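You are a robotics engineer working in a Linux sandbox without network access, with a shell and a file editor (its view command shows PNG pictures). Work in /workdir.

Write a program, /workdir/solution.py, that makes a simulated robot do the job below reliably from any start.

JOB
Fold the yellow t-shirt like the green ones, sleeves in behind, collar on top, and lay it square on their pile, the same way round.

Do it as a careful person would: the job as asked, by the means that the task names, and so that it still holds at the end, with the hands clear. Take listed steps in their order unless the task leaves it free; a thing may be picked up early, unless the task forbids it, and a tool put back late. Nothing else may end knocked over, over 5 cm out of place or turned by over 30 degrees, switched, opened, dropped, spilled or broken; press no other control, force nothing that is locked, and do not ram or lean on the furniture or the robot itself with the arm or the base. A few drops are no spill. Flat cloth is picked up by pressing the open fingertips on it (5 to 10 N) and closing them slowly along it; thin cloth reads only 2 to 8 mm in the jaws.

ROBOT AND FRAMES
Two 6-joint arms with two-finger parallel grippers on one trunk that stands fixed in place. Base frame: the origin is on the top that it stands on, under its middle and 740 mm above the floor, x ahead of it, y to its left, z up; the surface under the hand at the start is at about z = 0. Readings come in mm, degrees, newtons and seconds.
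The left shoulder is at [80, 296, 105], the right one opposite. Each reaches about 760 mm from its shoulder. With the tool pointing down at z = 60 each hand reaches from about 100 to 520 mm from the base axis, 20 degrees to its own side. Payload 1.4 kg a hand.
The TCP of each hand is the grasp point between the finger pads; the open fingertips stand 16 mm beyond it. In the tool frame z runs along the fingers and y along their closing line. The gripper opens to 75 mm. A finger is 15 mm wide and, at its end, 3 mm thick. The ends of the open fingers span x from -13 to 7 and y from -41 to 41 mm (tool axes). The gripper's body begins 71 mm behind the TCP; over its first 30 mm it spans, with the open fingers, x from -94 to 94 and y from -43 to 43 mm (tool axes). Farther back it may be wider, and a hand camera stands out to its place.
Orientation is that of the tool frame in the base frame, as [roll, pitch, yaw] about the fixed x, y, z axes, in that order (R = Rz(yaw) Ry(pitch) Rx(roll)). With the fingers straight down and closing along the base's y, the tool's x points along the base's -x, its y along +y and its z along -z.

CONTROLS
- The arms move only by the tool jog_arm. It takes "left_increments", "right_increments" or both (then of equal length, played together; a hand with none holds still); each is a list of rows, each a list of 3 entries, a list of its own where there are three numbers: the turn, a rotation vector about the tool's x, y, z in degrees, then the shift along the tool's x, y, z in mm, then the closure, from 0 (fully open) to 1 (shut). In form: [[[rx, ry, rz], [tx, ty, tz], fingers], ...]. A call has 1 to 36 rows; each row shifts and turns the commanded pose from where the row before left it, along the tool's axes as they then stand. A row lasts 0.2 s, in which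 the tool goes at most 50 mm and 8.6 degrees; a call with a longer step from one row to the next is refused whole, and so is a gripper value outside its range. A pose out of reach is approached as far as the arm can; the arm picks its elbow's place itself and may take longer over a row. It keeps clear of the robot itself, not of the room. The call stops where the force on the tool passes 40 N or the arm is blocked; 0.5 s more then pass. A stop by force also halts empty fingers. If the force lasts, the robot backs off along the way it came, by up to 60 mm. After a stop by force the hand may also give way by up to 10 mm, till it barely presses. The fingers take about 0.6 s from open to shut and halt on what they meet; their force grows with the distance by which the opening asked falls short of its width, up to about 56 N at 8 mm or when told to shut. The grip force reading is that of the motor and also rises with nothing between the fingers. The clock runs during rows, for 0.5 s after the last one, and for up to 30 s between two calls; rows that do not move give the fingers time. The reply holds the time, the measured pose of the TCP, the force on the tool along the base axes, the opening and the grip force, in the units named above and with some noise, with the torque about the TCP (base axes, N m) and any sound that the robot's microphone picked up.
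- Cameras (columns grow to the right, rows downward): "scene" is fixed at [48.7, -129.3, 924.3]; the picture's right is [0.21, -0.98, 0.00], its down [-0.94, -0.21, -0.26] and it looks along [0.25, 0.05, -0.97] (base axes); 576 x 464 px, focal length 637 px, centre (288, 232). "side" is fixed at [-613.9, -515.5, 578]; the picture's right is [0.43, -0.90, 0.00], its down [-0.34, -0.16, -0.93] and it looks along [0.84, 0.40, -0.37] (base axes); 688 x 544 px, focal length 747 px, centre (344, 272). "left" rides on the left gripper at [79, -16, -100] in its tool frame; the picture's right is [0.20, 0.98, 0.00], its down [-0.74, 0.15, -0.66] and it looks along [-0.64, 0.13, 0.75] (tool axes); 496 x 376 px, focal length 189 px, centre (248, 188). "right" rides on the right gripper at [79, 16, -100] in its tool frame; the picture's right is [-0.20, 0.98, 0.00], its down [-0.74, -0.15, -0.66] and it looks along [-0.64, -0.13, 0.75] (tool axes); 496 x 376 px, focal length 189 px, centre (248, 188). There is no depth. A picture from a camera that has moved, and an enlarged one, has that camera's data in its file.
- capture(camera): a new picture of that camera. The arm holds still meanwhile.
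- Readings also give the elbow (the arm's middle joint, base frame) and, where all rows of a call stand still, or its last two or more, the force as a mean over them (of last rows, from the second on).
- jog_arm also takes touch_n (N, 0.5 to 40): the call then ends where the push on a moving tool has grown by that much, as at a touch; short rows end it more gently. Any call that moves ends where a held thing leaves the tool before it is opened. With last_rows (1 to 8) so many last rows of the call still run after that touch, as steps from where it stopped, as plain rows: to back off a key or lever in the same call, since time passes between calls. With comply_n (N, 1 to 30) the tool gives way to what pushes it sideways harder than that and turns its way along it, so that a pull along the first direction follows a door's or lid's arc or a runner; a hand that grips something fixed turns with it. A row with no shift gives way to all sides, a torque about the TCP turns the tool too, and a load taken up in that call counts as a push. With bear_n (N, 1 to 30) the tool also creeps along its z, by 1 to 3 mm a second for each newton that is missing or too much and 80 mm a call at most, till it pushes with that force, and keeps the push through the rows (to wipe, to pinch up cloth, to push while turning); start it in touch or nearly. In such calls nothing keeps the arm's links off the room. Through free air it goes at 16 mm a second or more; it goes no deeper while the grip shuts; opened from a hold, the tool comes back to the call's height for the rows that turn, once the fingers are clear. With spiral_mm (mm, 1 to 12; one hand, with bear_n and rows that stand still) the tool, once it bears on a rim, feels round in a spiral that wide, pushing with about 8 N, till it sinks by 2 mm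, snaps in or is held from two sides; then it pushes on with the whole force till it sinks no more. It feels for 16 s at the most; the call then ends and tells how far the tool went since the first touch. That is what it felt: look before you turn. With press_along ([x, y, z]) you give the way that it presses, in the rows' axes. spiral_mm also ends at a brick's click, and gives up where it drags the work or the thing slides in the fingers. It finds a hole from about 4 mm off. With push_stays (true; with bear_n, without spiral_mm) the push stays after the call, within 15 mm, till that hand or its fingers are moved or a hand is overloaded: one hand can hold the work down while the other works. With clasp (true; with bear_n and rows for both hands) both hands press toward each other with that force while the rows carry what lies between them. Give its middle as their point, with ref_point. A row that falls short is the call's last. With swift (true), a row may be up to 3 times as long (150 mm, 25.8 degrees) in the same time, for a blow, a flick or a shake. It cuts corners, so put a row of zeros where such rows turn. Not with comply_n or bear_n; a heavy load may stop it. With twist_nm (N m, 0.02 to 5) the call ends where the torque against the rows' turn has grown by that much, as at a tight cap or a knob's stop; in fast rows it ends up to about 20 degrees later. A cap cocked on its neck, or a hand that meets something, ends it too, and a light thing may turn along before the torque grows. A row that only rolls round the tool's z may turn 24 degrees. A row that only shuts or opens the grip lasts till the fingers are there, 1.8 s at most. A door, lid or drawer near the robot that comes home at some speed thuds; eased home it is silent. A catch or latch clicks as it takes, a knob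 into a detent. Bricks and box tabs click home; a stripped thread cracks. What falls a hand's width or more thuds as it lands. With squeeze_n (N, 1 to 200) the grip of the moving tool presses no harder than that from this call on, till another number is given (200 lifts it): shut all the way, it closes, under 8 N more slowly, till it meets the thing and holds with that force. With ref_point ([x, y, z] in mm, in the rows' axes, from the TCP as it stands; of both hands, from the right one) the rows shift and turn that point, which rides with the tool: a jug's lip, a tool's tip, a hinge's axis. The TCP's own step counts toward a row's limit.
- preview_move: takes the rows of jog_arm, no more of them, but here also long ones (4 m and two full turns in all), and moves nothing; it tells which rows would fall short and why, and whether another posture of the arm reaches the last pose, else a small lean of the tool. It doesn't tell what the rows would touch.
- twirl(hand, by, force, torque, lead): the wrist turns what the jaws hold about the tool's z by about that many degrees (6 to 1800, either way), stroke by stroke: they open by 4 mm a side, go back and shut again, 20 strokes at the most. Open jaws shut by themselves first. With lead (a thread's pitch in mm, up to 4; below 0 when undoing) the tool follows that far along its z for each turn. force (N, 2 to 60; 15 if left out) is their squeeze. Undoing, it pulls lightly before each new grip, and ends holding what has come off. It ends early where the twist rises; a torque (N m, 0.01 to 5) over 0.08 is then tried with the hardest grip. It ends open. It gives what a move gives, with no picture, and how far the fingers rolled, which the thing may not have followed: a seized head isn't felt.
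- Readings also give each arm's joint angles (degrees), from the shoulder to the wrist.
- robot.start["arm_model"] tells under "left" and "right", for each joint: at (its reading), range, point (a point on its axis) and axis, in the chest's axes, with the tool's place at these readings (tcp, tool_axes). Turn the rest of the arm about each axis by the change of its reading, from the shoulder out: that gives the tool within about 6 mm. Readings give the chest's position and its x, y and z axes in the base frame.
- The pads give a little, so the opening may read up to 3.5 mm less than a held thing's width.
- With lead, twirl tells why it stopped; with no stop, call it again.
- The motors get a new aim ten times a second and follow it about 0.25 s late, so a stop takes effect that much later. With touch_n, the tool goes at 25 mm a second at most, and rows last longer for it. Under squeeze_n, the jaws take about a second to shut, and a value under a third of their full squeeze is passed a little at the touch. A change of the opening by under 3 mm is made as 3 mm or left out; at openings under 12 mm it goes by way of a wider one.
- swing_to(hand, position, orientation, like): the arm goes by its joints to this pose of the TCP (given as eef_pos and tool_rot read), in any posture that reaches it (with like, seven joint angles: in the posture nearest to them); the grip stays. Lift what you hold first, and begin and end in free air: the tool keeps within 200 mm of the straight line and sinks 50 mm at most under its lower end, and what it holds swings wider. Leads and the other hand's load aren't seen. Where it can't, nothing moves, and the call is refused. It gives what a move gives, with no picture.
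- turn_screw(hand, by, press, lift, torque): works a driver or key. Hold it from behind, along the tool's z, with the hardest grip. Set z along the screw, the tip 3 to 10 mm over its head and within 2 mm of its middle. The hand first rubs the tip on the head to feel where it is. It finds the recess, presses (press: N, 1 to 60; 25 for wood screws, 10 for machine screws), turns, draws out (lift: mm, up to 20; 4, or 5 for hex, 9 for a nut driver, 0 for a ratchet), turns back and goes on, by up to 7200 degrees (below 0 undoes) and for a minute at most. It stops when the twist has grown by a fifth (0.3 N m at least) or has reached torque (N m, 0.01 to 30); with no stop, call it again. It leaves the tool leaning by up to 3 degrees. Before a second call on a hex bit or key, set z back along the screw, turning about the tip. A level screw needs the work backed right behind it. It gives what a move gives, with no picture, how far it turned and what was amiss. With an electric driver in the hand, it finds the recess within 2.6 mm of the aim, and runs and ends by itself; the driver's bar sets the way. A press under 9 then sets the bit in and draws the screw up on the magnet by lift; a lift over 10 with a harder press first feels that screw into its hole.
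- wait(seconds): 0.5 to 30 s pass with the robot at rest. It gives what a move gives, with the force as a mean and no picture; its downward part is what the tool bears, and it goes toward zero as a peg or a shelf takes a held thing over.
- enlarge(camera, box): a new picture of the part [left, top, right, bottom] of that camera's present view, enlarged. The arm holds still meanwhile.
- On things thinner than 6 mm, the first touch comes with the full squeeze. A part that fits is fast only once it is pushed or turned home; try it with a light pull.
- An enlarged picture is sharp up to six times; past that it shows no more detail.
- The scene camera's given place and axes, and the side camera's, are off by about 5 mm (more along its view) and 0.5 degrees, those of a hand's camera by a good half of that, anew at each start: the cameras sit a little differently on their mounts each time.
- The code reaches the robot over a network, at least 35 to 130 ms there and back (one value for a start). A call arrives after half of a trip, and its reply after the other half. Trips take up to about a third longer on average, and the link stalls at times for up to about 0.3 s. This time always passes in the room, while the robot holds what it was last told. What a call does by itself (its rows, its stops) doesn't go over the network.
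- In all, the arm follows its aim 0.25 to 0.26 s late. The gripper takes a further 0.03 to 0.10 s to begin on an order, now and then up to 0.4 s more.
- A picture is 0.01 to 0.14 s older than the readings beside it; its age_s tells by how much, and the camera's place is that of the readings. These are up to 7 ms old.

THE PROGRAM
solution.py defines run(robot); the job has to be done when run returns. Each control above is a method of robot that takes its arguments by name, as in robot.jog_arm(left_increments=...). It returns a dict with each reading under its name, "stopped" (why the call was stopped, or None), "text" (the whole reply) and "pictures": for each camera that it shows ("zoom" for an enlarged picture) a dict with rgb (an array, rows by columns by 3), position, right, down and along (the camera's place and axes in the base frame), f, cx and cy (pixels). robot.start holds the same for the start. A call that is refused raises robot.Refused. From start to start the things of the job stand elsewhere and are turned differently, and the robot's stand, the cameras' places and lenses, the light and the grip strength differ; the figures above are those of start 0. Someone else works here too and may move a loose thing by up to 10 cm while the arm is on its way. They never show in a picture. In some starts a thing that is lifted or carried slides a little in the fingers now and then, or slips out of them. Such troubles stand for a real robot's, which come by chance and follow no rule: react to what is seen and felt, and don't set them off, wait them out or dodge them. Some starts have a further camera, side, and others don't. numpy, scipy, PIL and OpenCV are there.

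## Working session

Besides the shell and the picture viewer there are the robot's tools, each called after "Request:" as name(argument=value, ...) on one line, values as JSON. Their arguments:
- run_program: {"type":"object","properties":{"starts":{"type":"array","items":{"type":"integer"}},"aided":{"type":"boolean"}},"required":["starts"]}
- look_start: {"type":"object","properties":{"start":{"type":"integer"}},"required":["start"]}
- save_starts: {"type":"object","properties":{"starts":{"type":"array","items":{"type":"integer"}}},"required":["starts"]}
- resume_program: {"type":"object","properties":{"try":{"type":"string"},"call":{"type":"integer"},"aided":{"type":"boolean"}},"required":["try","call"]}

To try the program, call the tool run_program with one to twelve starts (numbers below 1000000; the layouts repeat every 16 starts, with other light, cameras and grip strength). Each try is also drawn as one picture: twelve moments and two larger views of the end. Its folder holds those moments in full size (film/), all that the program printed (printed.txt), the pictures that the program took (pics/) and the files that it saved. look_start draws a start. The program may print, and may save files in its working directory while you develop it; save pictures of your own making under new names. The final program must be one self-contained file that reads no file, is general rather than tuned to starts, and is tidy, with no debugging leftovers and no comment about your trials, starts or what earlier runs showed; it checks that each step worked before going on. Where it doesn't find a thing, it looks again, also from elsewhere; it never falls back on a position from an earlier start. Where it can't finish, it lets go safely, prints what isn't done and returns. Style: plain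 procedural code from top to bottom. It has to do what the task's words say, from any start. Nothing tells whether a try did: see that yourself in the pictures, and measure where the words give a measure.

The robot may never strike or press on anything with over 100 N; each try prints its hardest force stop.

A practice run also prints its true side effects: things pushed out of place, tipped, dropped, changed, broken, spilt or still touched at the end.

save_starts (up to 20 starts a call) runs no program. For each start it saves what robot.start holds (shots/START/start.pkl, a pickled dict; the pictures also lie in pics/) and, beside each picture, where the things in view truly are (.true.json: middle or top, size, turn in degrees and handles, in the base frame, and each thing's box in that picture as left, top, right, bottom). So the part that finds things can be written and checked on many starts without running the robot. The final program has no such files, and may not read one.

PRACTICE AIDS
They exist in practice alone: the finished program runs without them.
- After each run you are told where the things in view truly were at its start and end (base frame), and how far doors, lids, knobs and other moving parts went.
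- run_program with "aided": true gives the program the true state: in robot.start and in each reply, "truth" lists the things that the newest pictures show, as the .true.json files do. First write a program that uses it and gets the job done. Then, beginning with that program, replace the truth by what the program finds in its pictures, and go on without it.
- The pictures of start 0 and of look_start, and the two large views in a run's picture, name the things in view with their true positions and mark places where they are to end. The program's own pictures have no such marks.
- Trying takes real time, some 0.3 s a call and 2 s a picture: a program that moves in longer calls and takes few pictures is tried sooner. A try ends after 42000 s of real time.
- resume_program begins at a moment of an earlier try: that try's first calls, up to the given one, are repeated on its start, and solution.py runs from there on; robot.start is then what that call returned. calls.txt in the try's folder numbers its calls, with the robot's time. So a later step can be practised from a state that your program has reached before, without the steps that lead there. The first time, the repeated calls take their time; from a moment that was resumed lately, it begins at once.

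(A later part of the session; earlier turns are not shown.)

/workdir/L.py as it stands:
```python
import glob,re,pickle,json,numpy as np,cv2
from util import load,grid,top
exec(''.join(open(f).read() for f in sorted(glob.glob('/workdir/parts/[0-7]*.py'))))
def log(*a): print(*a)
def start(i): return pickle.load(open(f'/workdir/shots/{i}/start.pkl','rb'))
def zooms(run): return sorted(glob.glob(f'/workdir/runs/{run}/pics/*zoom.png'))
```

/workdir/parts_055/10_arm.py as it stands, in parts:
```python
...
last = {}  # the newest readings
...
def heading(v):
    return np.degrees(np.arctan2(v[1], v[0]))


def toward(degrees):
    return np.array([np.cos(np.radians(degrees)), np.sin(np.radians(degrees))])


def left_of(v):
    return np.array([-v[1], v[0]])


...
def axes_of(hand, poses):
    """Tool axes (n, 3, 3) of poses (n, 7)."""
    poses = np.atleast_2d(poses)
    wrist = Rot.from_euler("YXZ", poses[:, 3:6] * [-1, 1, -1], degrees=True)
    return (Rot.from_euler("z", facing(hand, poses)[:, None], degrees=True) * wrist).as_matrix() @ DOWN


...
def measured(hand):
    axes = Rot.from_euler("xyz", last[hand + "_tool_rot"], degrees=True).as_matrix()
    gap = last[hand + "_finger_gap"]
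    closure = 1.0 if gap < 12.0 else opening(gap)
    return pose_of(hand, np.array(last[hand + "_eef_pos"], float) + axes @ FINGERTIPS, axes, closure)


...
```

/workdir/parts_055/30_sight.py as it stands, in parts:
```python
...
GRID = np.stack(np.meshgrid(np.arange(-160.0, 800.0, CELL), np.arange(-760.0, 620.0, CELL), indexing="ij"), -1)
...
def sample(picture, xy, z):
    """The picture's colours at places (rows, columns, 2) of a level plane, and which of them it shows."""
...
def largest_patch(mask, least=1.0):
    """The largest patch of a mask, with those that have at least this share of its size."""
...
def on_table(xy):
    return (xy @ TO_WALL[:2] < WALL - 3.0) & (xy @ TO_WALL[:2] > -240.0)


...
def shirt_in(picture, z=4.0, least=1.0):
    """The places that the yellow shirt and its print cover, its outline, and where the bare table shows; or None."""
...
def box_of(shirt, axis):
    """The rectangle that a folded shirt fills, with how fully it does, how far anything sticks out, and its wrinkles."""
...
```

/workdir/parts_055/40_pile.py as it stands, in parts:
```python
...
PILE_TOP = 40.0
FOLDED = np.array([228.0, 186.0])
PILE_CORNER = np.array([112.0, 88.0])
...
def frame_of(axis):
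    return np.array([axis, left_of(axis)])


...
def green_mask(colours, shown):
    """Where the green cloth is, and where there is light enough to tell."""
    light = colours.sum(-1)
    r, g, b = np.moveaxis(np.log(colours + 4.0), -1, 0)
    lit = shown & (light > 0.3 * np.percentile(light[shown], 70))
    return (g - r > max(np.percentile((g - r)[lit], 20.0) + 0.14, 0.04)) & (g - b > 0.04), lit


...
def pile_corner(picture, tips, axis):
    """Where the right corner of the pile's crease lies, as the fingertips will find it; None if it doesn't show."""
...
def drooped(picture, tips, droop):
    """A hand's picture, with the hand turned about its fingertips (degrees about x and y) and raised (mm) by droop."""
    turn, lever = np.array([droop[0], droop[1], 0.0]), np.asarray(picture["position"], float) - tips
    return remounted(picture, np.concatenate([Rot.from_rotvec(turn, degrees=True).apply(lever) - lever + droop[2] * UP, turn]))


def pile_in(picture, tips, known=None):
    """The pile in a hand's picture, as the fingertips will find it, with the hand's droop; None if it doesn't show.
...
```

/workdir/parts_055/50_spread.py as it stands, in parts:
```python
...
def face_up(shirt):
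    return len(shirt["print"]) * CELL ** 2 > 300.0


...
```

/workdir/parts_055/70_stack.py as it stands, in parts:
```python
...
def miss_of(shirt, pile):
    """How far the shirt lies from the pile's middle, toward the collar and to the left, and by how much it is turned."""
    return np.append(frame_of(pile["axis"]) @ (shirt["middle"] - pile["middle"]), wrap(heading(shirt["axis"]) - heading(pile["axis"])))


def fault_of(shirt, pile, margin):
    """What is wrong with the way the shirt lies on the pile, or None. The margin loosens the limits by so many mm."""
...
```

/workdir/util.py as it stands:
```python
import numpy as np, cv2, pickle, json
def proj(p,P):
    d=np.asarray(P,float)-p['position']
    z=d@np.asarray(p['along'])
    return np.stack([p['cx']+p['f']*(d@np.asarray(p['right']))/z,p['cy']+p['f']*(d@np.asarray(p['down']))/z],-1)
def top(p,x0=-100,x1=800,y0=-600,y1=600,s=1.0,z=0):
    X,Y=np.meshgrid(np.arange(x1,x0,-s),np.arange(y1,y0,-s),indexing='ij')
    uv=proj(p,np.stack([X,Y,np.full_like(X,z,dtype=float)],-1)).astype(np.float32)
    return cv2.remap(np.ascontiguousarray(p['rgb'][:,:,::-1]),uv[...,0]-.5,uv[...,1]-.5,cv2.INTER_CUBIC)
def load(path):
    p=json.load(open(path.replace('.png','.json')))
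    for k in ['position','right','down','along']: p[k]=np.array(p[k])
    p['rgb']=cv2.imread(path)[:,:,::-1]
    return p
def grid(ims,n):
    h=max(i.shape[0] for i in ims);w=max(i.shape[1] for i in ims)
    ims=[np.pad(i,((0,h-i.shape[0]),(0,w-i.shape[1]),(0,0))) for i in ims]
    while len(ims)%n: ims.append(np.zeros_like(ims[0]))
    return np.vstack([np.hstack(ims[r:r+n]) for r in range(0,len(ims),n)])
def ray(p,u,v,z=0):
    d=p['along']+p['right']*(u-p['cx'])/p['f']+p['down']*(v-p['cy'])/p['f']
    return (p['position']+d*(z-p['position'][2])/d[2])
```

View /workdir/v/a.png

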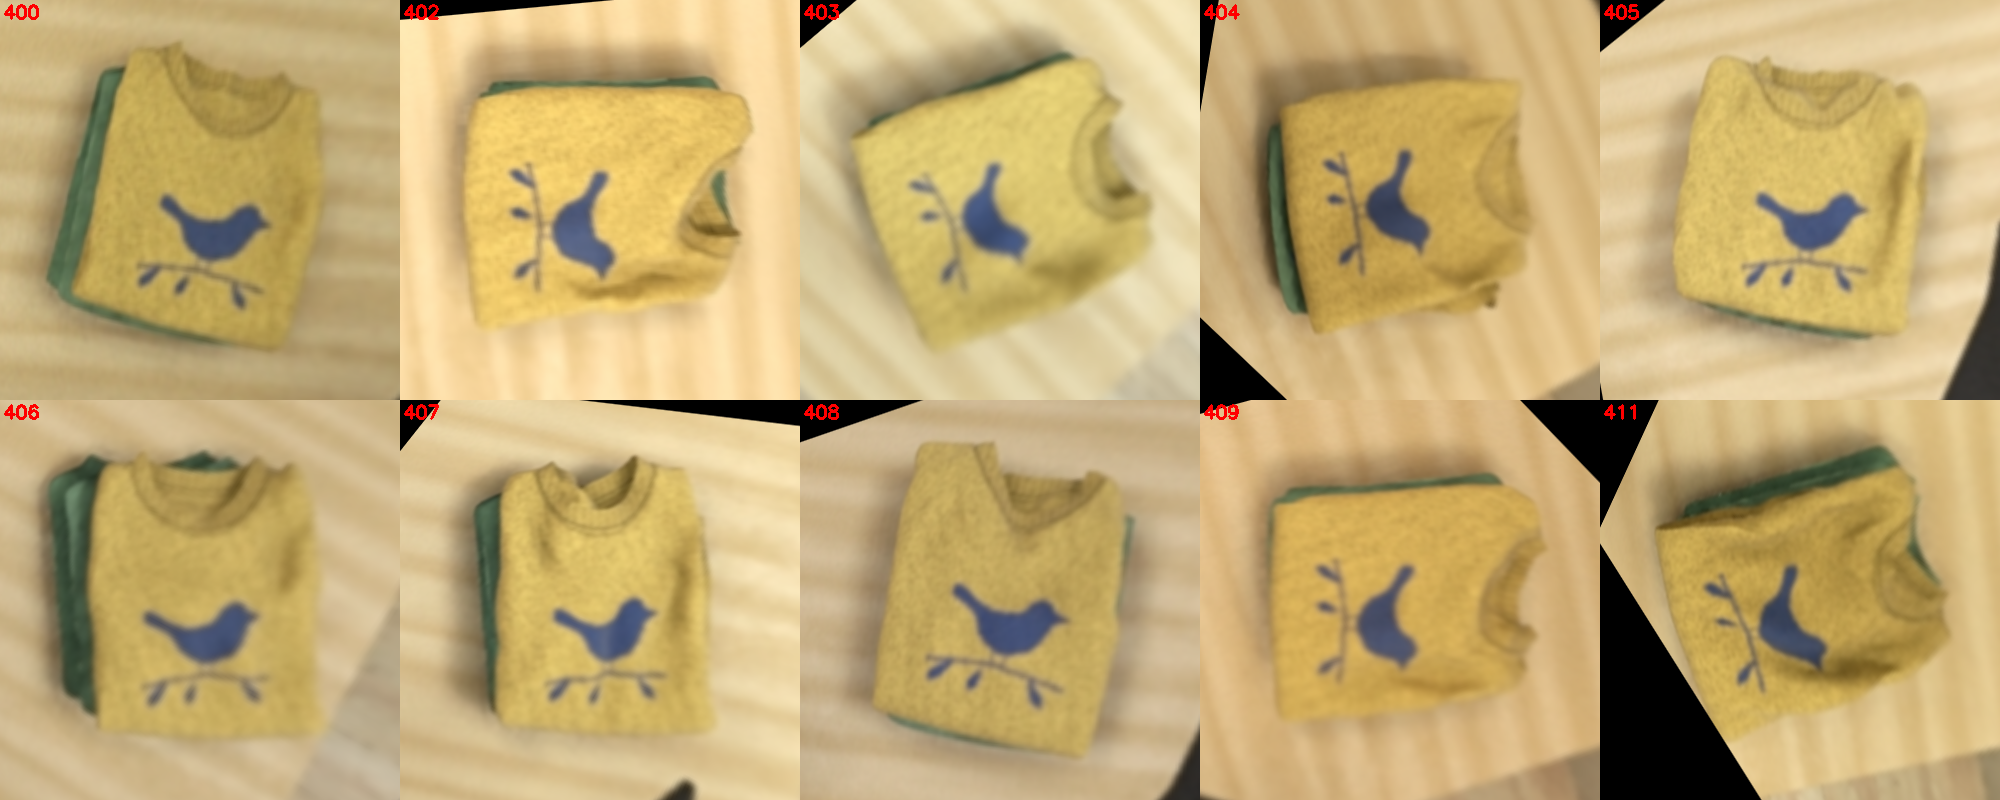

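```bash
cd /workdir; cat > rp.py <<'E'
# offline replay of the on-pile looks of a batch without logs
from L import *
import sys,os
def num(f): return int(f.split('/')[-1].split('_')[0])
def lens_of():
    s=pickle.load(open(sorted(glob.glob('shots/*/start.pkl'))[0],'rb')); last.update(s); a=measured('right'); ax=axes_of('right',a)[0]; p=s['pictures']['right']
    return (np.asarray(p['position'],float)-a[:3])@ax, np.array([p['right'],p['down'],p['along']],float)@ax
LP,LA=lens_of()
def tips_of(p):
    ax=np.linalg.solve(LA,np.array([p['right'],p['down'],p['along']],float)).T
    return np.asarray(p['position'],float)-ax@LP
def events(d):
    out=[]; pile=None; cand=None
    for f in sorted(glob.glob(d+'/pics/*_right.png'),key=num):
        j=json.load(open(f[:-4]+'.json'))
        z=j['position'][2]
        if num(f)<2 or z<170: continue
        out.append((num(f),f,round(z)))
    return out
if __name__=='__main__':
    for k in sys.argv[2:]:
        print(k,[(n,z) for n,f,z in events(f'runs/{sys.argv[1]}_start{k}')])
E
python rp.py 055 400 401 406 410 411; cat runs/055_start406/pics/175_right.json; grep -n capture runs/055_start406/calls.txt | tail -12
```

```text
400 [(107, 431), (110, 219), (134, 436), (248, 542), (250, 218), (252, 224), (274, 545), (369, 541), (371, 225), (392, 545), (531, 542), (533, 219), (556, 541), (655, 541), (657, 220), (659, 226), (682, 545), (1000, 544), (1002, 221), (1004, 226), (1022, 546), (1024, 345)]
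401 [(371, 432), (373, 442), (375, 192), (391, 538), (393, 205), (412, 540), (582, 433), (584, 199), (595, 534), (597, 206), (599, 214), (617, 537), (1224, 531), (1226, 438), (1228, 439), (1230, 436), (1232, 443), (1234, 442), (1236, 455), (1238, 448), (1240, 437), (1242, 476), (1244, 543), (1246, 436), (1248, 430), (1250, 546), (1252, 436)]
406 [(98, 430), (101, 543), (121, 538), (123, 183), (148, 543), (150, 401), (175, 542)]
410 [(96, 431), (99, 190), (112, 457), (115, 202), (136, 454), (138, 366), (158, 422), (296, 540), (298, 191), (310, 454), (312, 201), (339, 454), (341, 366), (360, 424), (724, 433), (726, 198), (737, 456), (739, 200), (759, 454), (761, 366), (779, 427), (875, 432), (877, 193), (888, 455), (890, 202), (908, 455), (910, 364), (928, 426), (1294, 430), (1296, 193), (1314, 434), (1489, 431), (1491, 198), (1507, 435)]
411 [(98, 432), (101, 184), (116, 454), (119, 202), (140, 454), (142, 403), (165, 425)]
{"position": [377.5, -329.0, 542.0], "right": [0.4301, -0.538, 0.7249], "down": [-0.7504, -0.6596, -0.0442], "along": [0.5019, -0.525, -0.6874], "f": 189.3, "cx": 248.0, "cy": 188.0, "age_s": 0.114}86:86 139.0 s capture
88:88 140.7 s capture
102:102 156.5 s capture
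104:104 159.2 s capture
106:106 162.2 s capture
111:111 168.6 s capture
112:112 168.6 s capture
114:114 170.8 s capture
115:115 170.9 s capture
125:125 194.6 s capture
127:127 197.4 s capture
149:149 225.1 s capture
```

```bash
cd /workdir; cat > pv2.py <<'E'
from rp import *
def tv(f,head,size=330,span=175,z=PILE_TOP):
    p=load(f); colours,shown=sample(p,GRID,z)
    g=largest_patch(np.logical_and(*green_mask(colours,shown&on_table(GRID))))
    s=shirt_in(p,PILE_TOP+16)
    c=s['points'].mean(0) if s is not None and np.linalg.norm(s['points'].mean(0)-[450,-380])<200 else (GRID[g].mean(0) if g.any() else np.array([450.,-380]))
    ax=toward(head); st=np.linspace(-span,span,size); xy=c-st[:,None,None]*ax-st[None,:,None]*left_of(ax)
    im=np.ascontiguousarray(sample(p,xy,z)[0][...,::-1].astype(np.uint8)); cv2.putText(im,f.split('start')[1][:3]+' '+str(num(f)),(3,16),0,0.55,(0,0,255),2)
    return im
HEAD=[29,66,33,19,28,17,79,61,38,22,64,58,45,49,15,50]
if __name__=='__main__':
    ims=[]; cols=int(sys.argv[2]); size=min(2000//cols,400)
    for a in sys.argv[3:]:
        if a[0]=='s': k=int(a[1:]); continue
        ims.append(tv(f'runs/{sys.argv[1]}_start{k}/pics/{int(a):03d}_right.png',HEAD[k%16],size))
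    cv2.imwrite('v/a.png',grid(ims,cols))
E
python rp.py 055 407; python pv2.py 055 6 s410 112 136 158 310 339 360 737 759 779 888 908 928 s406 121 148 175 s411 116 140 165
```

```text
407 [(101, 431), (104, 444), (106, 192), (121, 530), (123, 204), (144, 536), (146, 362), (169, 434)]
```

View /workdir/v/a.png

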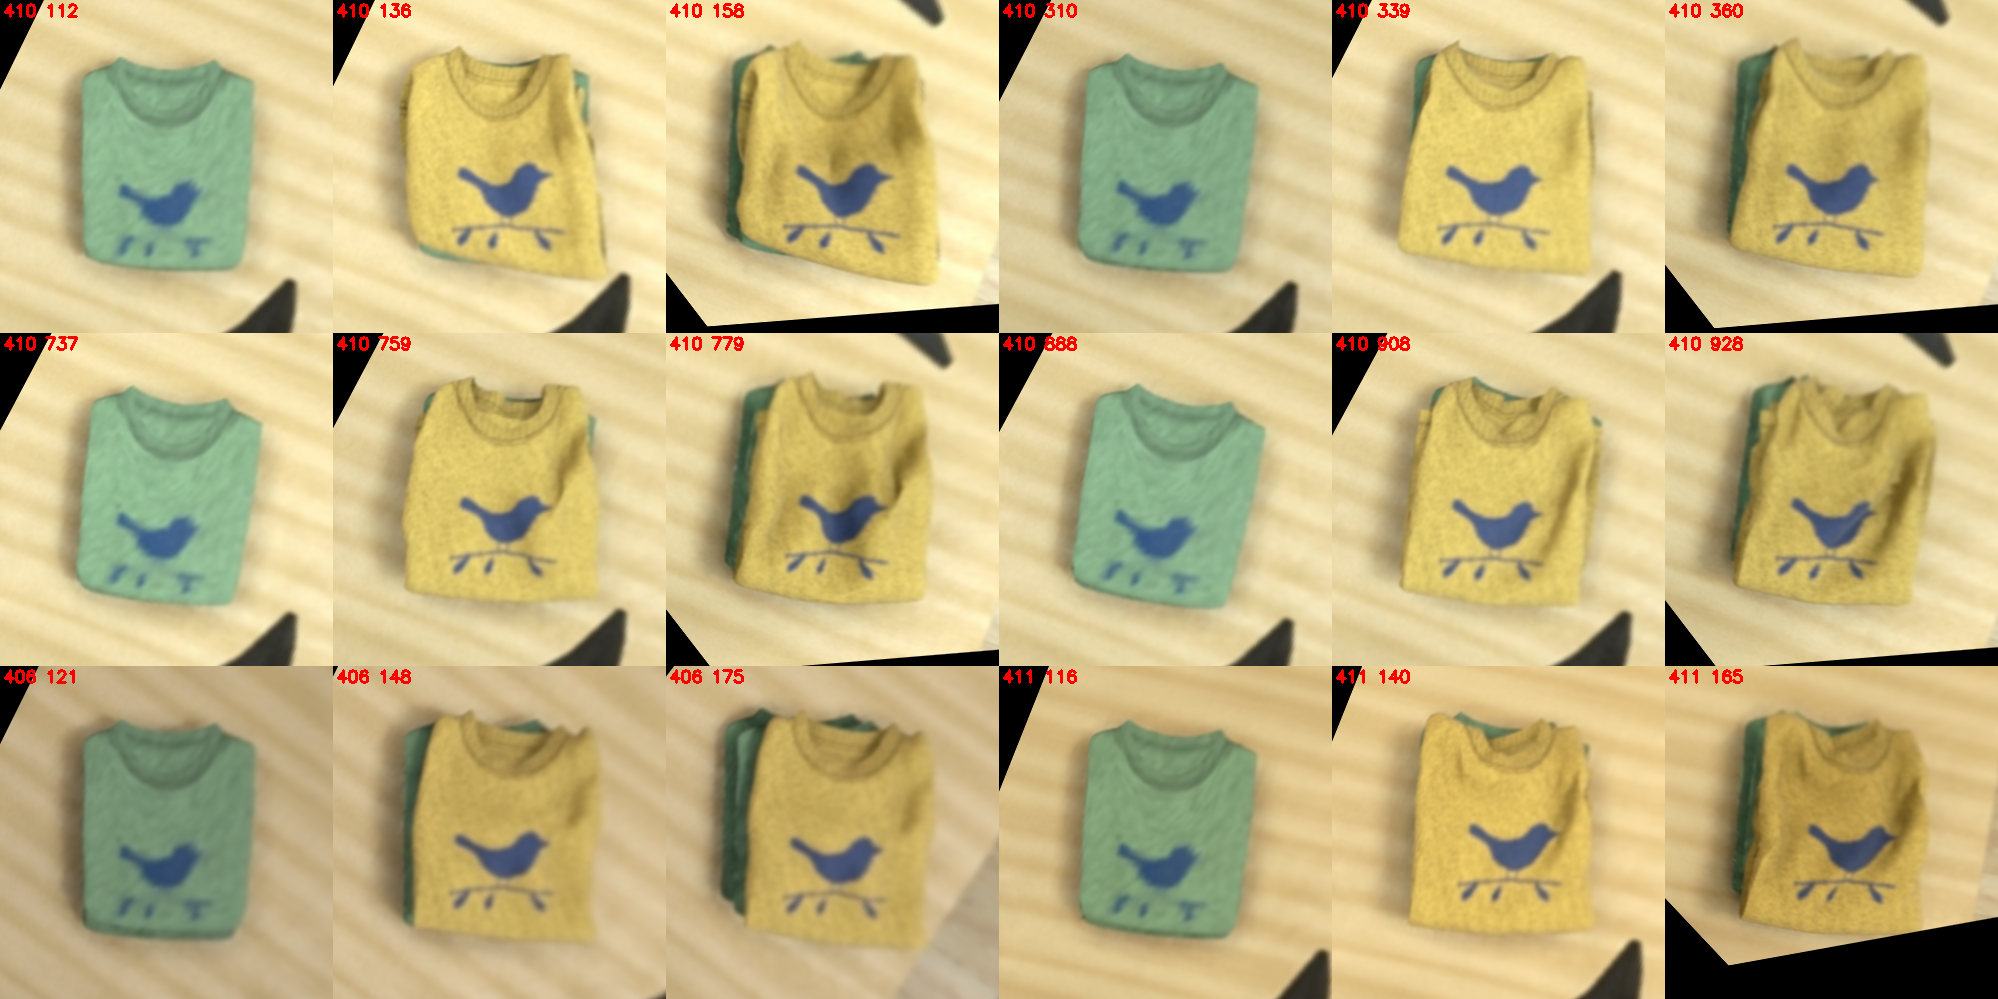

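```bash
cd /workdir; cat > rp2.py <<'E'
from pv2 import *
np.set_printoptions(suppress=True,linewidth=220,precision=1)
def seen(f,pile):
    p=load(f); picture=drooped(p,tips_of(p),pile['droop'])
    shirt=shirt_in(picture,PILE_TOP+16.0)
    if shirt is None: return None
    box,(colours,shown)=box_of(shirt,pile['axis']),sample(picture,GRID,PILE_TOP)
    green=GRID[ndimage.binary_opening(np.logical_and(*green_mask(colours,shown&on_table(GRID))))]
    beyond=(np.abs((green-box['middle'])@frame_of(box['axis']).T)-0.5*box['size']).max(1)
    return {**shirt,**box,'green':np.sort(np.append(np.zeros(80),beyond[beyond<140.0]))[-80]}
def pile_of(fv,fc):
    p=load(fv); t=tips_of(p); pile=pile_in(p,t)
    if fc:
        c=load(fc); corner=pile_corner(c,tips_of(c),pile['axis'])
        if corner is not None:
            closer=pile_in(p,t,corner+PILE_CORNER@frame_of(pile['axis']))
            if closer['sure']: return closer
    return pile
def show(tag,s,pile,f):
    if s is None: print(tag,None); return
    e=np.percentile((s['points']-pile['middle'])@frame_of(pile['axis']).T,[0.1,99.9],axis=0)
    tc=frame_of(s['axis'])@(s['middle']-s['print'].mean(0)) if face_up(s) else np.zeros(2)
    cam=np.array(load(f)['position']); 
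    print(tag,'size',s['size'].round(),'ext',(e[1]-e[0]).round(),'fill %.2f out %.0f wr %.3f green %.0f'%(s['fill'],s['out'],s['wrinkles'],s['green']),'miss',miss_of(s,pile).round(),'edges',(np.abs(e)-0.5*FOLDED).round().ravel(),'col',tc.round(),'cam',(frame_of(pile['axis'])@(cam[:2]-pile['middle'])).round(),round(cam[2]),'|',(fault_of(s,pile,0.0) or 'OK')[12:])
def P(k,n): return f'runs/055_start{k}/pics/{n:03d}_right.png'
if __name__=='__main__':
    for k,h,hc,v,c,a,b in [(410,96,99,112,115,136,158),(410,96,99,310,312,339,360),(410,96,99,737,739,759,779),(410,96,99,888,890,908,928),(406,101,None,121,123,148,175),(411,98,101,116,119,140,165),(407,104,106,121,123,144,169)]:
        home=pile_of(P(k,h),hc and P(k,hc)); pile=pile_of(P(k,v),P(k,c))
        s=seen(P(k,a),pile); show(f'{k} {a}',s,pile,P(k,a))
        p2={**home,'axis':pile['axis']}; t=seen(P(k,b),p2)
        p2['middle']=pile['middle']+t['middle']-s['middle']; p2['axis']=toward(heading(pile['axis'])+heading(t['axis'])-heading(s['axis']))
        show(f'{k} {b}',t,p2,P(k,b)); print('     home',home['middle'].round(),home['droop'].round(),'near',pile['middle'].round(),pile['droop'].round(),'end',p2['middle'].round())
E
python rp2.py
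```

```text
PILE 0.0 [ 481.4 -392.6   64.3   -0.9   -0.3   -1. ] 2.4 True
PILE 0.0 [ 471.7 -388.3   64.3   -0.1    1.6    3.3] 2.5 True
PILE 0.0 [ 459.3 -330.3   62.7   -1.7    0.4    2.6] 1.9 True
PILE 0.0 [ 454.7 -325.6   62.6   -0.8    1.3    2.8] 1.9 True
BOX 0.0 [ 448. -334.] 67 [219. 193.] 0.92 11 29
FINAL [-9.  0.] 4 [219. 193.] [224. 209.] green 0 [25.  8.]
410 136 size [219. 193.] ext [224. 209.] fill 0.92 out 11 wr 0.029 green 0 miss [-11.   2.   4.] edges [  7.  11. -11.  12.] col [25.  8.] cam [-55.  71.] 454 | 
BOX 0.0 [ 474. -412.] 64 [223. 196.] 0.92 13 38
FINAL [-8.  0.] 4 [223. 196.] [229. 210.] green 120 [28. 11.]
410 158 size [223. 196.] ext [229. 210.] fill 0.92 out 13 wr 0.038 green 120 miss [-11.   2.   4.] edges [ 9. 12. -8. 12.] col [28. 11.] cam [-77. 131.] 422 | is not folded neatly
     home [ 472. -388.] [-0.  2.  3.] near [ 455. -326.] [-1.  1.  3.] end [ 481. -403.]
PILE 0.0 [ 481.4 -392.6   64.3   -0.9   -0.3   -1. ] 2.4 True
PILE 0.0 [ 471.7 -388.3   64.3   -0.1    1.6    3.3] 2.5 True
PILE 0.0 [ 469.9 -343.9   59.1   -2.    -0.6   -1.3] 1.6 True
PILE 0.0 [ 460.7 -336.8   58.7   -0.8    1.1   -0.9] 1.8 True
BOX 0.0 [ 462. -347.] 58 [210. 186.] 0.97 7 22
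FINAL [-6. -7.] -1 [210. 186.] [216. 193.] green 0 [30.  0.]
410 339 size [210. 186.] ext [216. 193.] fill 0.97 out 7 wr 0.022 green 0 miss [-8. -7. -1.] edges [  0.  10. -12.  -3.] col [30.  0.] cam [-54.  65.] 454 | 
BOX 0.0 [ 469. -402.] 58 [216. 184.] 0.97 7 32
FINAL [-6. -4.] -1 [216. 184.] [222. 193.] green 124 [31.  3.]
410 360 size [216. 184.] ext [222. 193.] fill 0.97 out 7 wr 0.032 green 124 miss [-8. -7. -1.] edges [ 4.  8. -9. -1.] col [31.  3.] cam [-80. 112.] 424 | does not lie square on the pile
     home [ 472. -388.] [-0.  2.  3.] near [ 461. -337.] [-1.  1. -1.] end [ 467. -392.]
PILE 0.0 [ 481.4 -392.6   64.3   -0.9   -0.3   -1. ] 2.4 True
PILE 0.0 [ 471.7 -388.3   64.3   -0.1    1.6    3.3] 2.5 True
PILE 0.0 [ 453.  -349.5   57.3   -2.6    2.     5.8] 1.7 True
PILE 0.0 [ 456.1 -337.9   57.1   -0.6    1.5    3.1] 1.8 True
BOX 0.0 [ 454. -342.] 62 [213. 191.] 0.96 8 37
FINAL [-2. -4.] 5 [213. 191.] [223. 202.] green 0 [26.  7.]
410 759 size [213. 191.] ext [223. 202.] fill 0.96 out 8 wr 0.037 green 0 miss [-4. -0.  5.] edges [-0. 12. -5.  4.] col [26.  7.] cam [-57.  59.] 454 | is not folded neatly
BOX 0.0 [ 474. -393.] 60 [217. 183.] 0.97 8 53
FINAL [-2. -5.] 5 [217. 183.] [226. 190.] green 132 [27. 10.]
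410 779 size [217. 183.] ext [226. 190.] fill 0.97 out 8 wr 0.053 green 132 miss [-4. -0.  5.] edges [ 2.  7. -3. -3.] col [27. 10.] cam [-95. 112.] 427 | is not folded neatly
     home [ 472. -388.] [-0.  2.  3.] near [ 456. -338.] [-1.  1.  3.] end [ 476. -389.]
PILE 0.0 [ 481.4 -392.6   64.3   -0.9   -0.3   -1. ] 2.4 True
PILE 0.0 [ 471.7 -388.3   64.3   -0.1    1.6    3.3] 2.5 True
PILE 0.0 [ 471.5 -353.4   53.9   -2.6   -0.3   -0.1] 1.4 True
PILE 0.0 [ 463.6 -343.5   53.7   -0.8    1.2   -0.2] 1.7 True
BOX 0.0 [ 456. -349.] 57 [212. 184.] 0.98 7 37
FINAL [-8.  3.] 3 [212. 184.] [221. 189.] green 0 [29.  3.]
410 908 size [212. 184.] ext [221. 189.] fill 0.98 out 7 wr 0.037 green 0 miss [-9.  2.  3.] edges [  4.  -1. -11.   4.] col [29.  3.] cam [-60.  59.] 455 | is not folded neatly
BOX 0.0 [ 465. -394.] 56 [216. 180.] 0.98 6 55
FINAL [-8.  2.] 3 [216. 180.] [224. 183.] green 129 [33.  3.]
410 928 size [216. 180.] ext [224. 183.] fill 0.98 out 6 wr 0.055 green 129 miss [-9.  2.  3.] edges [  6.  -4. -10.   0.] col [33.  3.] cam [-98. 106.] 426 | is not folded neatly
     home [ 472. -388.] [-0.  2.  3.] near [ 464. -343.] [-1.  1. -0.] end [ 472. -388.]
PILE 0.0 [ 514.3 -398.8   81.    -1.1    3.7   15.1] 1.7 True
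PILE 0.0 [ 519.9 -291.7   77.3   -1.5   -2.9  -13.4] 2.0 True
PILE 0.0 [ 499.2 -279.    77.2    0.4    0.3   -2.4] 2.4 True
BOX 0.0 [ 512. -287.] 74 [214. 182.] 0.99 10 24
FINAL [ -2. -14.] -3 [214. 182.] [224. 188.] green 9 [25.  6.]
406 148 size [214. 182.] ext [224. 188.] fill 0.99 out 10 wr 0.024 green 9 miss [ -5. -14.  -3.] edges [ -0.  15.  -3. -13.] col [25.  6.] cam [-29. 174.] 543 | 
BOX 0.0 [ 547. -414.] 74 [225. 183.] 0.99 10 30
FINAL [ -2. -14.] -3 [225. 183.] [236. 187.] green 26 [29.  9.]
406 175 size [225. 183.] ext [236. 187.] fill 0.99 out 10 wr 0.030 green 26 miss [ -5. -14.  -3.] edges [  6.  15.   2. -14.] col [29.  9.] cam [ 41. 170.] 542 | does not lie square on the pile
     home [ 514. -399.] [-1.  4. 15.] near [ 499. -279.] [ 0.  0. -2.] end [ 534. -407.]
PILE 0.0 [ 477.3 -435.1   60.2    1.9   -2.5   15. ] 2.0 True
PILE 0.0 [ 473.1 -438.2   60.4    1.4   -1.7   16.2] 2.0 True
PILE 0.0 [ 487.  -354.8   53.1   -2.5   -2.9    2.2] 1.5 True
PILE 0.0 [ 473.6 -341.1   52.8   -0.    -0.4    3.3] 2.0 True
BOX 0.0 [ 471. -349.] 57 [211. 179.] 0.98 9 33
FINAL [-7. -7.] 4 [211. 179.] [218. 189.] green 0 [19. 16.]
411 140 size [211. 179.] ext [218. 189.] fill 0.98 out 9 wr 0.033 green 0 miss [-8. -3.  4.] edges [  2.   8. -12.  -5.] col [19. 16.] cam [-70.  73.] 454 | 
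BOX 0.0 [ 474. -438.] 52 [219. 182.] 0.99 6 43
FINAL [-8. -7.] 4 [219. 182.] [227. 193.] green 12 [22. 18.]
411 165 size [219. 182.] ext [227. 193.] fill 0.99 out 6 wr 0.043 green 12 miss [-8. -3.  4.] edges [ 7. 10. -8. -3.] col [22. 18.] cam [-83. 127.] 425 | is not folded neatly
     home [ 473. -438.] [ 1. -2. 16.] near [ 474. -341.] [-0. -0.  3.] end [ 477. -430.]
PILE 0.0 [ 403.6 -446.3   61.7   -1.4    1.6   11.2] 1.7 True
PILE 0.0 [ 409.2 -433.1   61.2    1.     0.7   12.3] 2.0 True
PILE 0.0 [ 400.3 -345.5   60.9   -0.4    0.8   12.3] 2.1 True
PILE 0.0 [ 396.4 -346.9   60.9   -0.6    1.3   12.8] 2.1 True
BOX 0.0 [ 396. -348.] 58 [215. 181.] 0.98 8 31
FINAL [-0.  1.] -3 [215. 181.] [224. 185.] green 0 [24. 10.]
407 144 size [215. 181.] ext [224. 185.] fill 0.98 out 8 wr 0.031 green 0 miss [-1. -0. -3.] edges [-2. -1. -2.  0.] col [24. 10.] cam [ 44. 165.] 536 | 
BOX 0.0 [ 419. -441.] 56 [219. 175.] 0.98 10 36
FINAL [-0.  2.] -3 [219. 175.] [228. 183.] green 12 [26.  9.]
407 169 size [219. 175.] ext [228. 183.] fill 0.98 out 10 wr 0.036 green 12 miss [-1. -0. -3.] edges [ 0. -3. -1.  1.] col [26.  9.] cam [ 43. 110.] 434 | is not folded neatly
     home [ 409. -433.] [ 1.  1. 12.] near [ 396. -347.] [-1.  1. 13.] end [ 419. -440.]
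```

```bash
cd /workdir; cat > rp3.py <<'E'
import L; L.log=lambda *a:None
import rp2; from rp2 import *
import sys
def attempts(batch,k):
    d=f'runs/{batch}_start{k}'; ev=events(d); out=[]; pile=None
    for i,(n,f,z) in enumerate(ev):
        if z<280 or 300<z<410 and out and n-out[-1][0]<4: continue
        nxt=ev[i+1] if i+1<len(ev) else None
        if nxt and nxt[2]<280 and nxt[0]-n<5:
            j=i+1
            while j+1<len(ev) and ev[j+1][2]<280: j+=1
            pile=pile_of(f,ev[j][1]); pile['n']=n; continue
        if pile is not None and 15<n-pile['n']<45 and not (out and out[-1][2] is pile): out.append((n,f,pile))
    return out
if __name__=='__main__':
    ims=[]
    for k in sys.argv[2:]:
        for n,f,pile in attempts(sys.argv[1],int(k)):
            s=seen(f,pile); show(f'{k} {n}',s,pile,f); ims.append(tv(f,HEAD[int(k)%16],285,200))
    cv2.imwrite('v/a.png',grid(ims,7))
E
python rp3.py 055 400 401 402 403 404 405 408 409 410 | grep -v '^PILE\|^BOX\|^FINAL'
```

```text
400 134 size [227. 187.] ext [249. 206.] fill 0.92 out 11 wr 0.053 green 19 miss [-22.  12. -13.] edges [23. -7. -1. 26.] col [-10.  11.] cam [-117.   56.] 436 | is not the same way round as the others
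400 274 size [209. 205.] ext [223. 221.] fill 0.96 out 13 wr 0.020 green 19 miss [ 14. -12.  11.] edges [-16.  32.  10.   2.] col [22. 19.] cam [-101.  138.] 545 | is not folded to the size of the others
400 392 size [208. 189.] ext [222. 200.] fill 0.87 out 7 wr 0.027 green 19 miss [ 14. -10.   6.] edges [-19.  20.  13.  -6.] col [40. 15.] cam [-105.  139.] 545 | is not folded neatly
400 556 None
400 682 size [206. 194.] ext [213. 211.] fill 0.95 out 8 wr 0.024 green 14 miss [ 8. -7.  7.] edges [-16.  24.   2.   1.] col [27.  7.] cam [-104.  143.] 545 | is not folded to the size of the others
400 1022 size [218. 185.] ext [223. 192.] fill 0.98 out 10 wr 0.020 green 17 miss [  5. -10.   4.] edges [-10.  13.   4.  -8.] col [23. 14.] cam [-98. 145.] 546 | 
401 412 size [213. 198.] ext [229. 204.] fill 0.98 out 10 wr 0.021 green 10 miss [  1. -20.  -5.] edges [-5. 26.  6. -8.] col [21.  7.] cam [ 38. 180.] 540 | does not lie square on the pile
401 617 size [195. 183.] ext [213. 193.] fill 0.96 out 13 wr 0.024 green 25 miss [-17.   1.  -8.] edges [ -0.   1. -15.   6.] col [11. 12.] cam [ 39. 160.] 537 | is not folded to the size of the others
402 208 size [216. 193.] ext [222. 202.] fill 0.98 out 7 wr 0.032 green 0 miss [-3. -1.  2.] edges [-1. 10. -4.  6.] col [ 9. 23.] cam [-173.   53.] 437 | is not the same way round as the others
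402 617 size [219. 187.] ext [228. 199.] fill 0.96 out 11 wr 0.031 green 1 miss [-5. -2.  2.] edges [ 3. 13. -3. -0.] col [16. 25.] cam [-119.  109.] 541 | 
403 222 size [216. 200.] ext [224. 205.] fill 0.98 out 9 wr 0.028 green 0 miss [-5. -1.  0.] edges [ 1.  9. -5.  9.] col [17. 12.] cam [-52. 201.] 538 | 
404 141 size [213. 204.] ext [224. 210.] fill 0.98 out 9 wr 0.032 green 11 miss [12.  7. -2.] edges [-18.   6.  14.  18.] col [13. 11.] cam [-167.   33.] 432 | 
405 431 size [208. 191.] ext [215. 205.] fill 0.96 out 14 wr 0.032 green 0 miss [-11.   7.  -4.] edges [ -0.  -3. -13.  22.] col [20. 15.] cam [-166.  -39.] 436 | is not folded to the size of the others
405 587 size [203. 186.] ext [213. 193.] fill 0.95 out 10 wr 0.022 green 20 miss [-19.  22.  -3.] edges [  6. -20. -21.  28.] col [15. 15.] cam [-92.   2.] 452 | is not folded to the size of the others
405 863 size [203. 189.] ext [224. 222.] fill 0.99 out 13 wr 0.047 green 25 miss [10.  8. 15.] edges [-10.  14.   6.  22.] col [22. 27.] cam [-94.   8.] 452 | is not folded to the size of the others
405 1150 size [251. 215.] ext [263. 255.] fill 0.85 out 12 wr 0.048 green 24 miss [-40.  27. -12.] edges [ 51.  -1. -17.  70.] col [-29.  43.] cam [-95.   9.] 453 | is not the same way round as the others
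405 1413 size [209. 192.] ext [233. 212.] fill 0.98 out 9 wr 0.037 green 12 miss [ 2. -9. 12.] edges [-1. 23.  6.  4.] col [27. 19.] cam [-89.   9.] 454 | is not folded to the size of the others
405 1582 size [328. 203.] ext [269. 323.] fill 0.69 out 28 wr 0.239 green 23 miss [-59.  46. -24.] edges [ 70.   8. -29. 129.] col [-60.  32.] cam [-95.   7.] 457 | is not the same way round as the others
405 1818 size [213. 201.] ext [219. 208.] fill 0.99 out 5 wr 0.029 green 0 miss [1. 3. 3.] edges [-8. 10. -1. 12.] col [20. 15.] cam [-88.  15.] 456 | 
408 216 None
408 1019 size [222. 180.] ext [228. 184.] fill 0.98 out 9 wr 0.020 green 0 miss [ 6. 13.  1.] edges [ -8. -13.   8.  12.] col [19. 11.] cam [-81.  36.] 452 | 
409 375 size [224. 190.] ext [229. 196.] fill 0.99 out 6 wr 0.025 green 12 miss [21. -0.  2.] edges [-23.   5.  24.   5.] col [33. 11.] cam [-131.   -2.] 421 | does not lie square on the pile
409 732 size [223. 193.] ext [230. 205.] fill 0.89 out 13 wr 0.035 green 0 miss [4. 6. 1.] edges [-5.  1.  7. 18.] col [18. 42.] cam [-105.   55.] 458 | is not folded neatly
409 1054 size [254. 203.] ext [262. 236.] fill 0.92 out 10 wr 0.034 green 0 miss [-15.   5.  -9.] edges [26. 12.  8. 38.] col [-1. 25.] cam [-132.   81.] 544 | is not the same way round as the others
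409 1658 size [224. 193.] ext [231. 202.] fill 0.97 out 12 wr 0.028 green 0 miss [ 1. -8.  2.] edges [-2. 17.  5. -1.] col [16. 23.] cam [-101.   43.] 453 | 
410 136 size [219. 193.] ext [224. 209.] fill 0.92 out 11 wr 0.029 green 0 miss [-11.   2.   4.] edges [  7.  11. -11.  12.] col [25.  8.] cam [-55.  71.] 454 | 
410 339 size [210. 186.] ext [216. 193.] fill 0.97 out 7 wr 0.022 green 0 miss [-8. -7. -1.] edges [  0.  10. -12.  -3.] col [30.  0.] cam [-54.  65.] 454 | 
410 759 size [213. 191.] ext [223. 202.] fill 0.96 out 8 wr 0.037 green 0 miss [-4. -0.  5.] edges [-0. 12. -5.  4.] col [26.  7.] cam [-57.  59.] 454 | is not folded neatly
410 908 size [212. 184.] ext [221. 189.] fill 0.98 out 7 wr 0.037 green 0 miss [-9.  2.  3.] edges [  4.  -1. -11.   4.] col [29.  3.] cam [-60.  59.] 455 | is not folded neatly
410 1314 size [210. 191.] ext [217. 199.] fill 0.97 out 11 wr 0.038 green 128 miss [-6.  5.  3.] edges [-2.  3. -9. 11.] col [18. 10.] cam [-107.   89.] 434 | is not folded neatly
410 1507 size [211. 192.] ext [235. 208.] fill 0.95 out 10 wr 0.047 green 136 miss [-19.  19. -11.] edges [14. -6. -7. 28.] col [-2.  8.] cam [-105.   93.] 435 | is not the same way round as the others
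```

View /workdir/v/a.png

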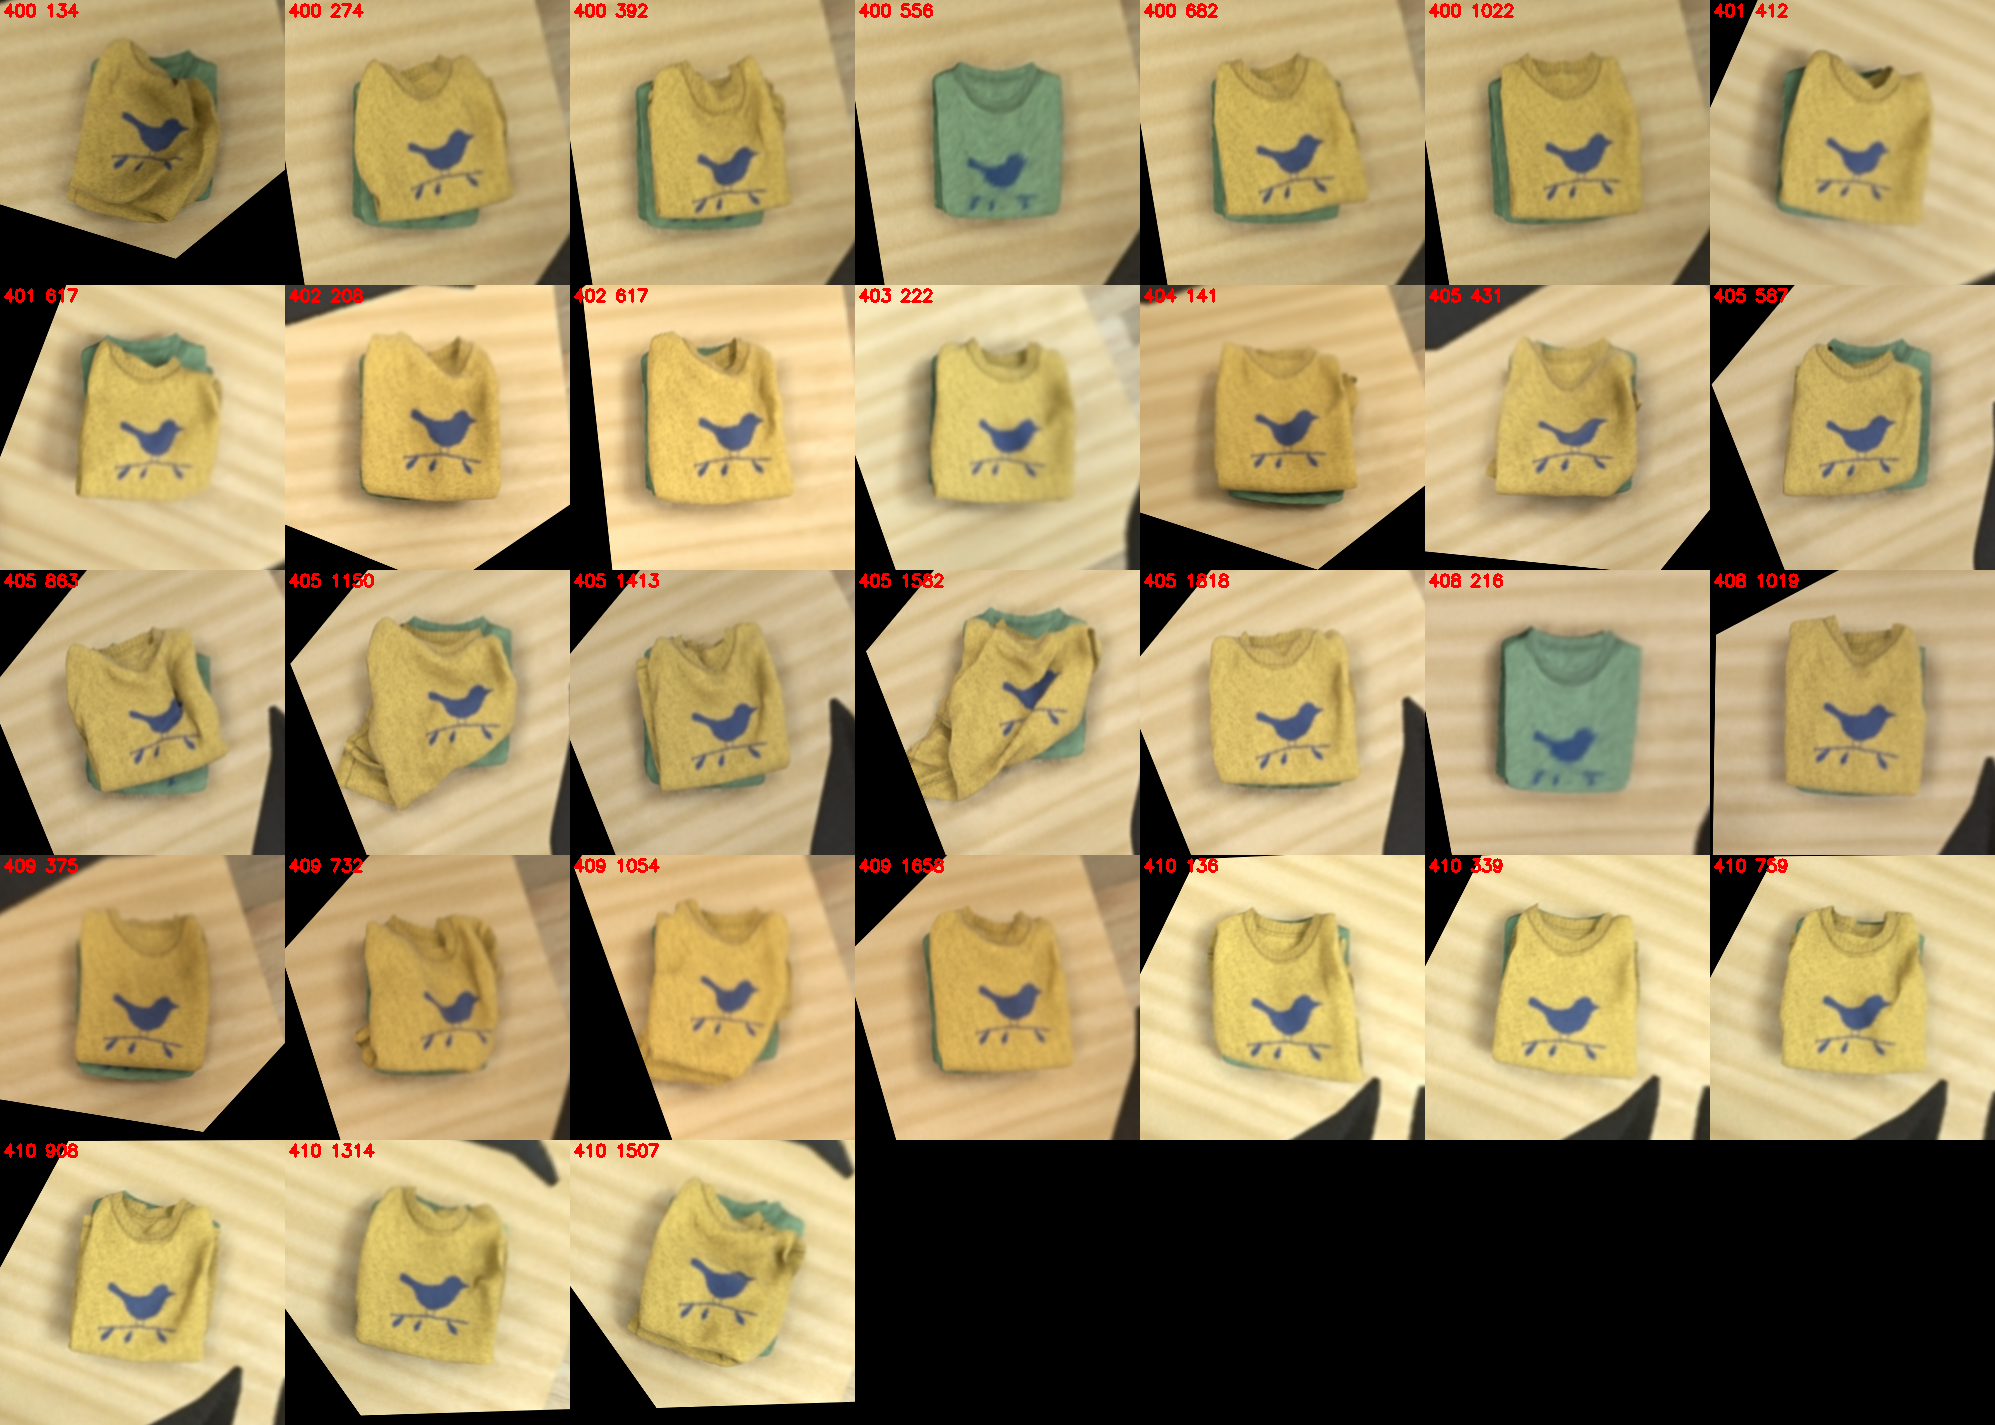

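```bash
cd /workdir; python pv2.py 055 7 s401 371 373 391 412 582 595 617 1224 1226 1228 1232 1238 1244 1252; printf 'def run(robot):\n    robot.wait(seconds=0.5)\n' > solution.py
```

```text
(no output)
```

Request:
resume_program(try="055_start404", call=1)

```text
start 404: the program ran to its end; ended at 4 s after 1 calls; force stops 0; side effects: none; picture: runs/056_start404/film.png
truly, at the start (base frame, mm): yellow stamped t-shirt middle [228.0, -173.0, 30.0], its own corners (two of the hem, then the upper outer ends) [[195.0, -189.0, 2.0], [161.0, -141.0, 2.0], [174.0, -181.0, 23.0], [252.0, -148.0, 2.0]], the middle of its top edge [207.0, -104.0, 2.0], 21% lying open; folded green t-shirt middle [472.0, -367.0, 31.0], turned -62.0 degrees; folded green t-shirt middle [478.0, -359.0, 10.0], turned -64.0 degrees
truly, at the end (base frame, mm): yellow stamped t-shirt middle [228.0, -173.0, 30.0], its own corners (two of the hem, then the upper outer ends) [[195.0, -189.0, 2.0], [161.0, -141.0, 2.0], [174.0, -181.0, 23.0], [252.0, -148.0, 2.0]], the middle of its top edge [207.0, -104.0, 2.0], 21% lying open; folded green t-shirt middle [472.0, -367.0, 31.0], turned -62.0 degrees; folded green t-shirt middle [478.0, -359.0, 10.0], turned -64.0 degrees
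```

```bash
cd /workdir; cp sol_055.py solution.py
```

```text
(no output)
```

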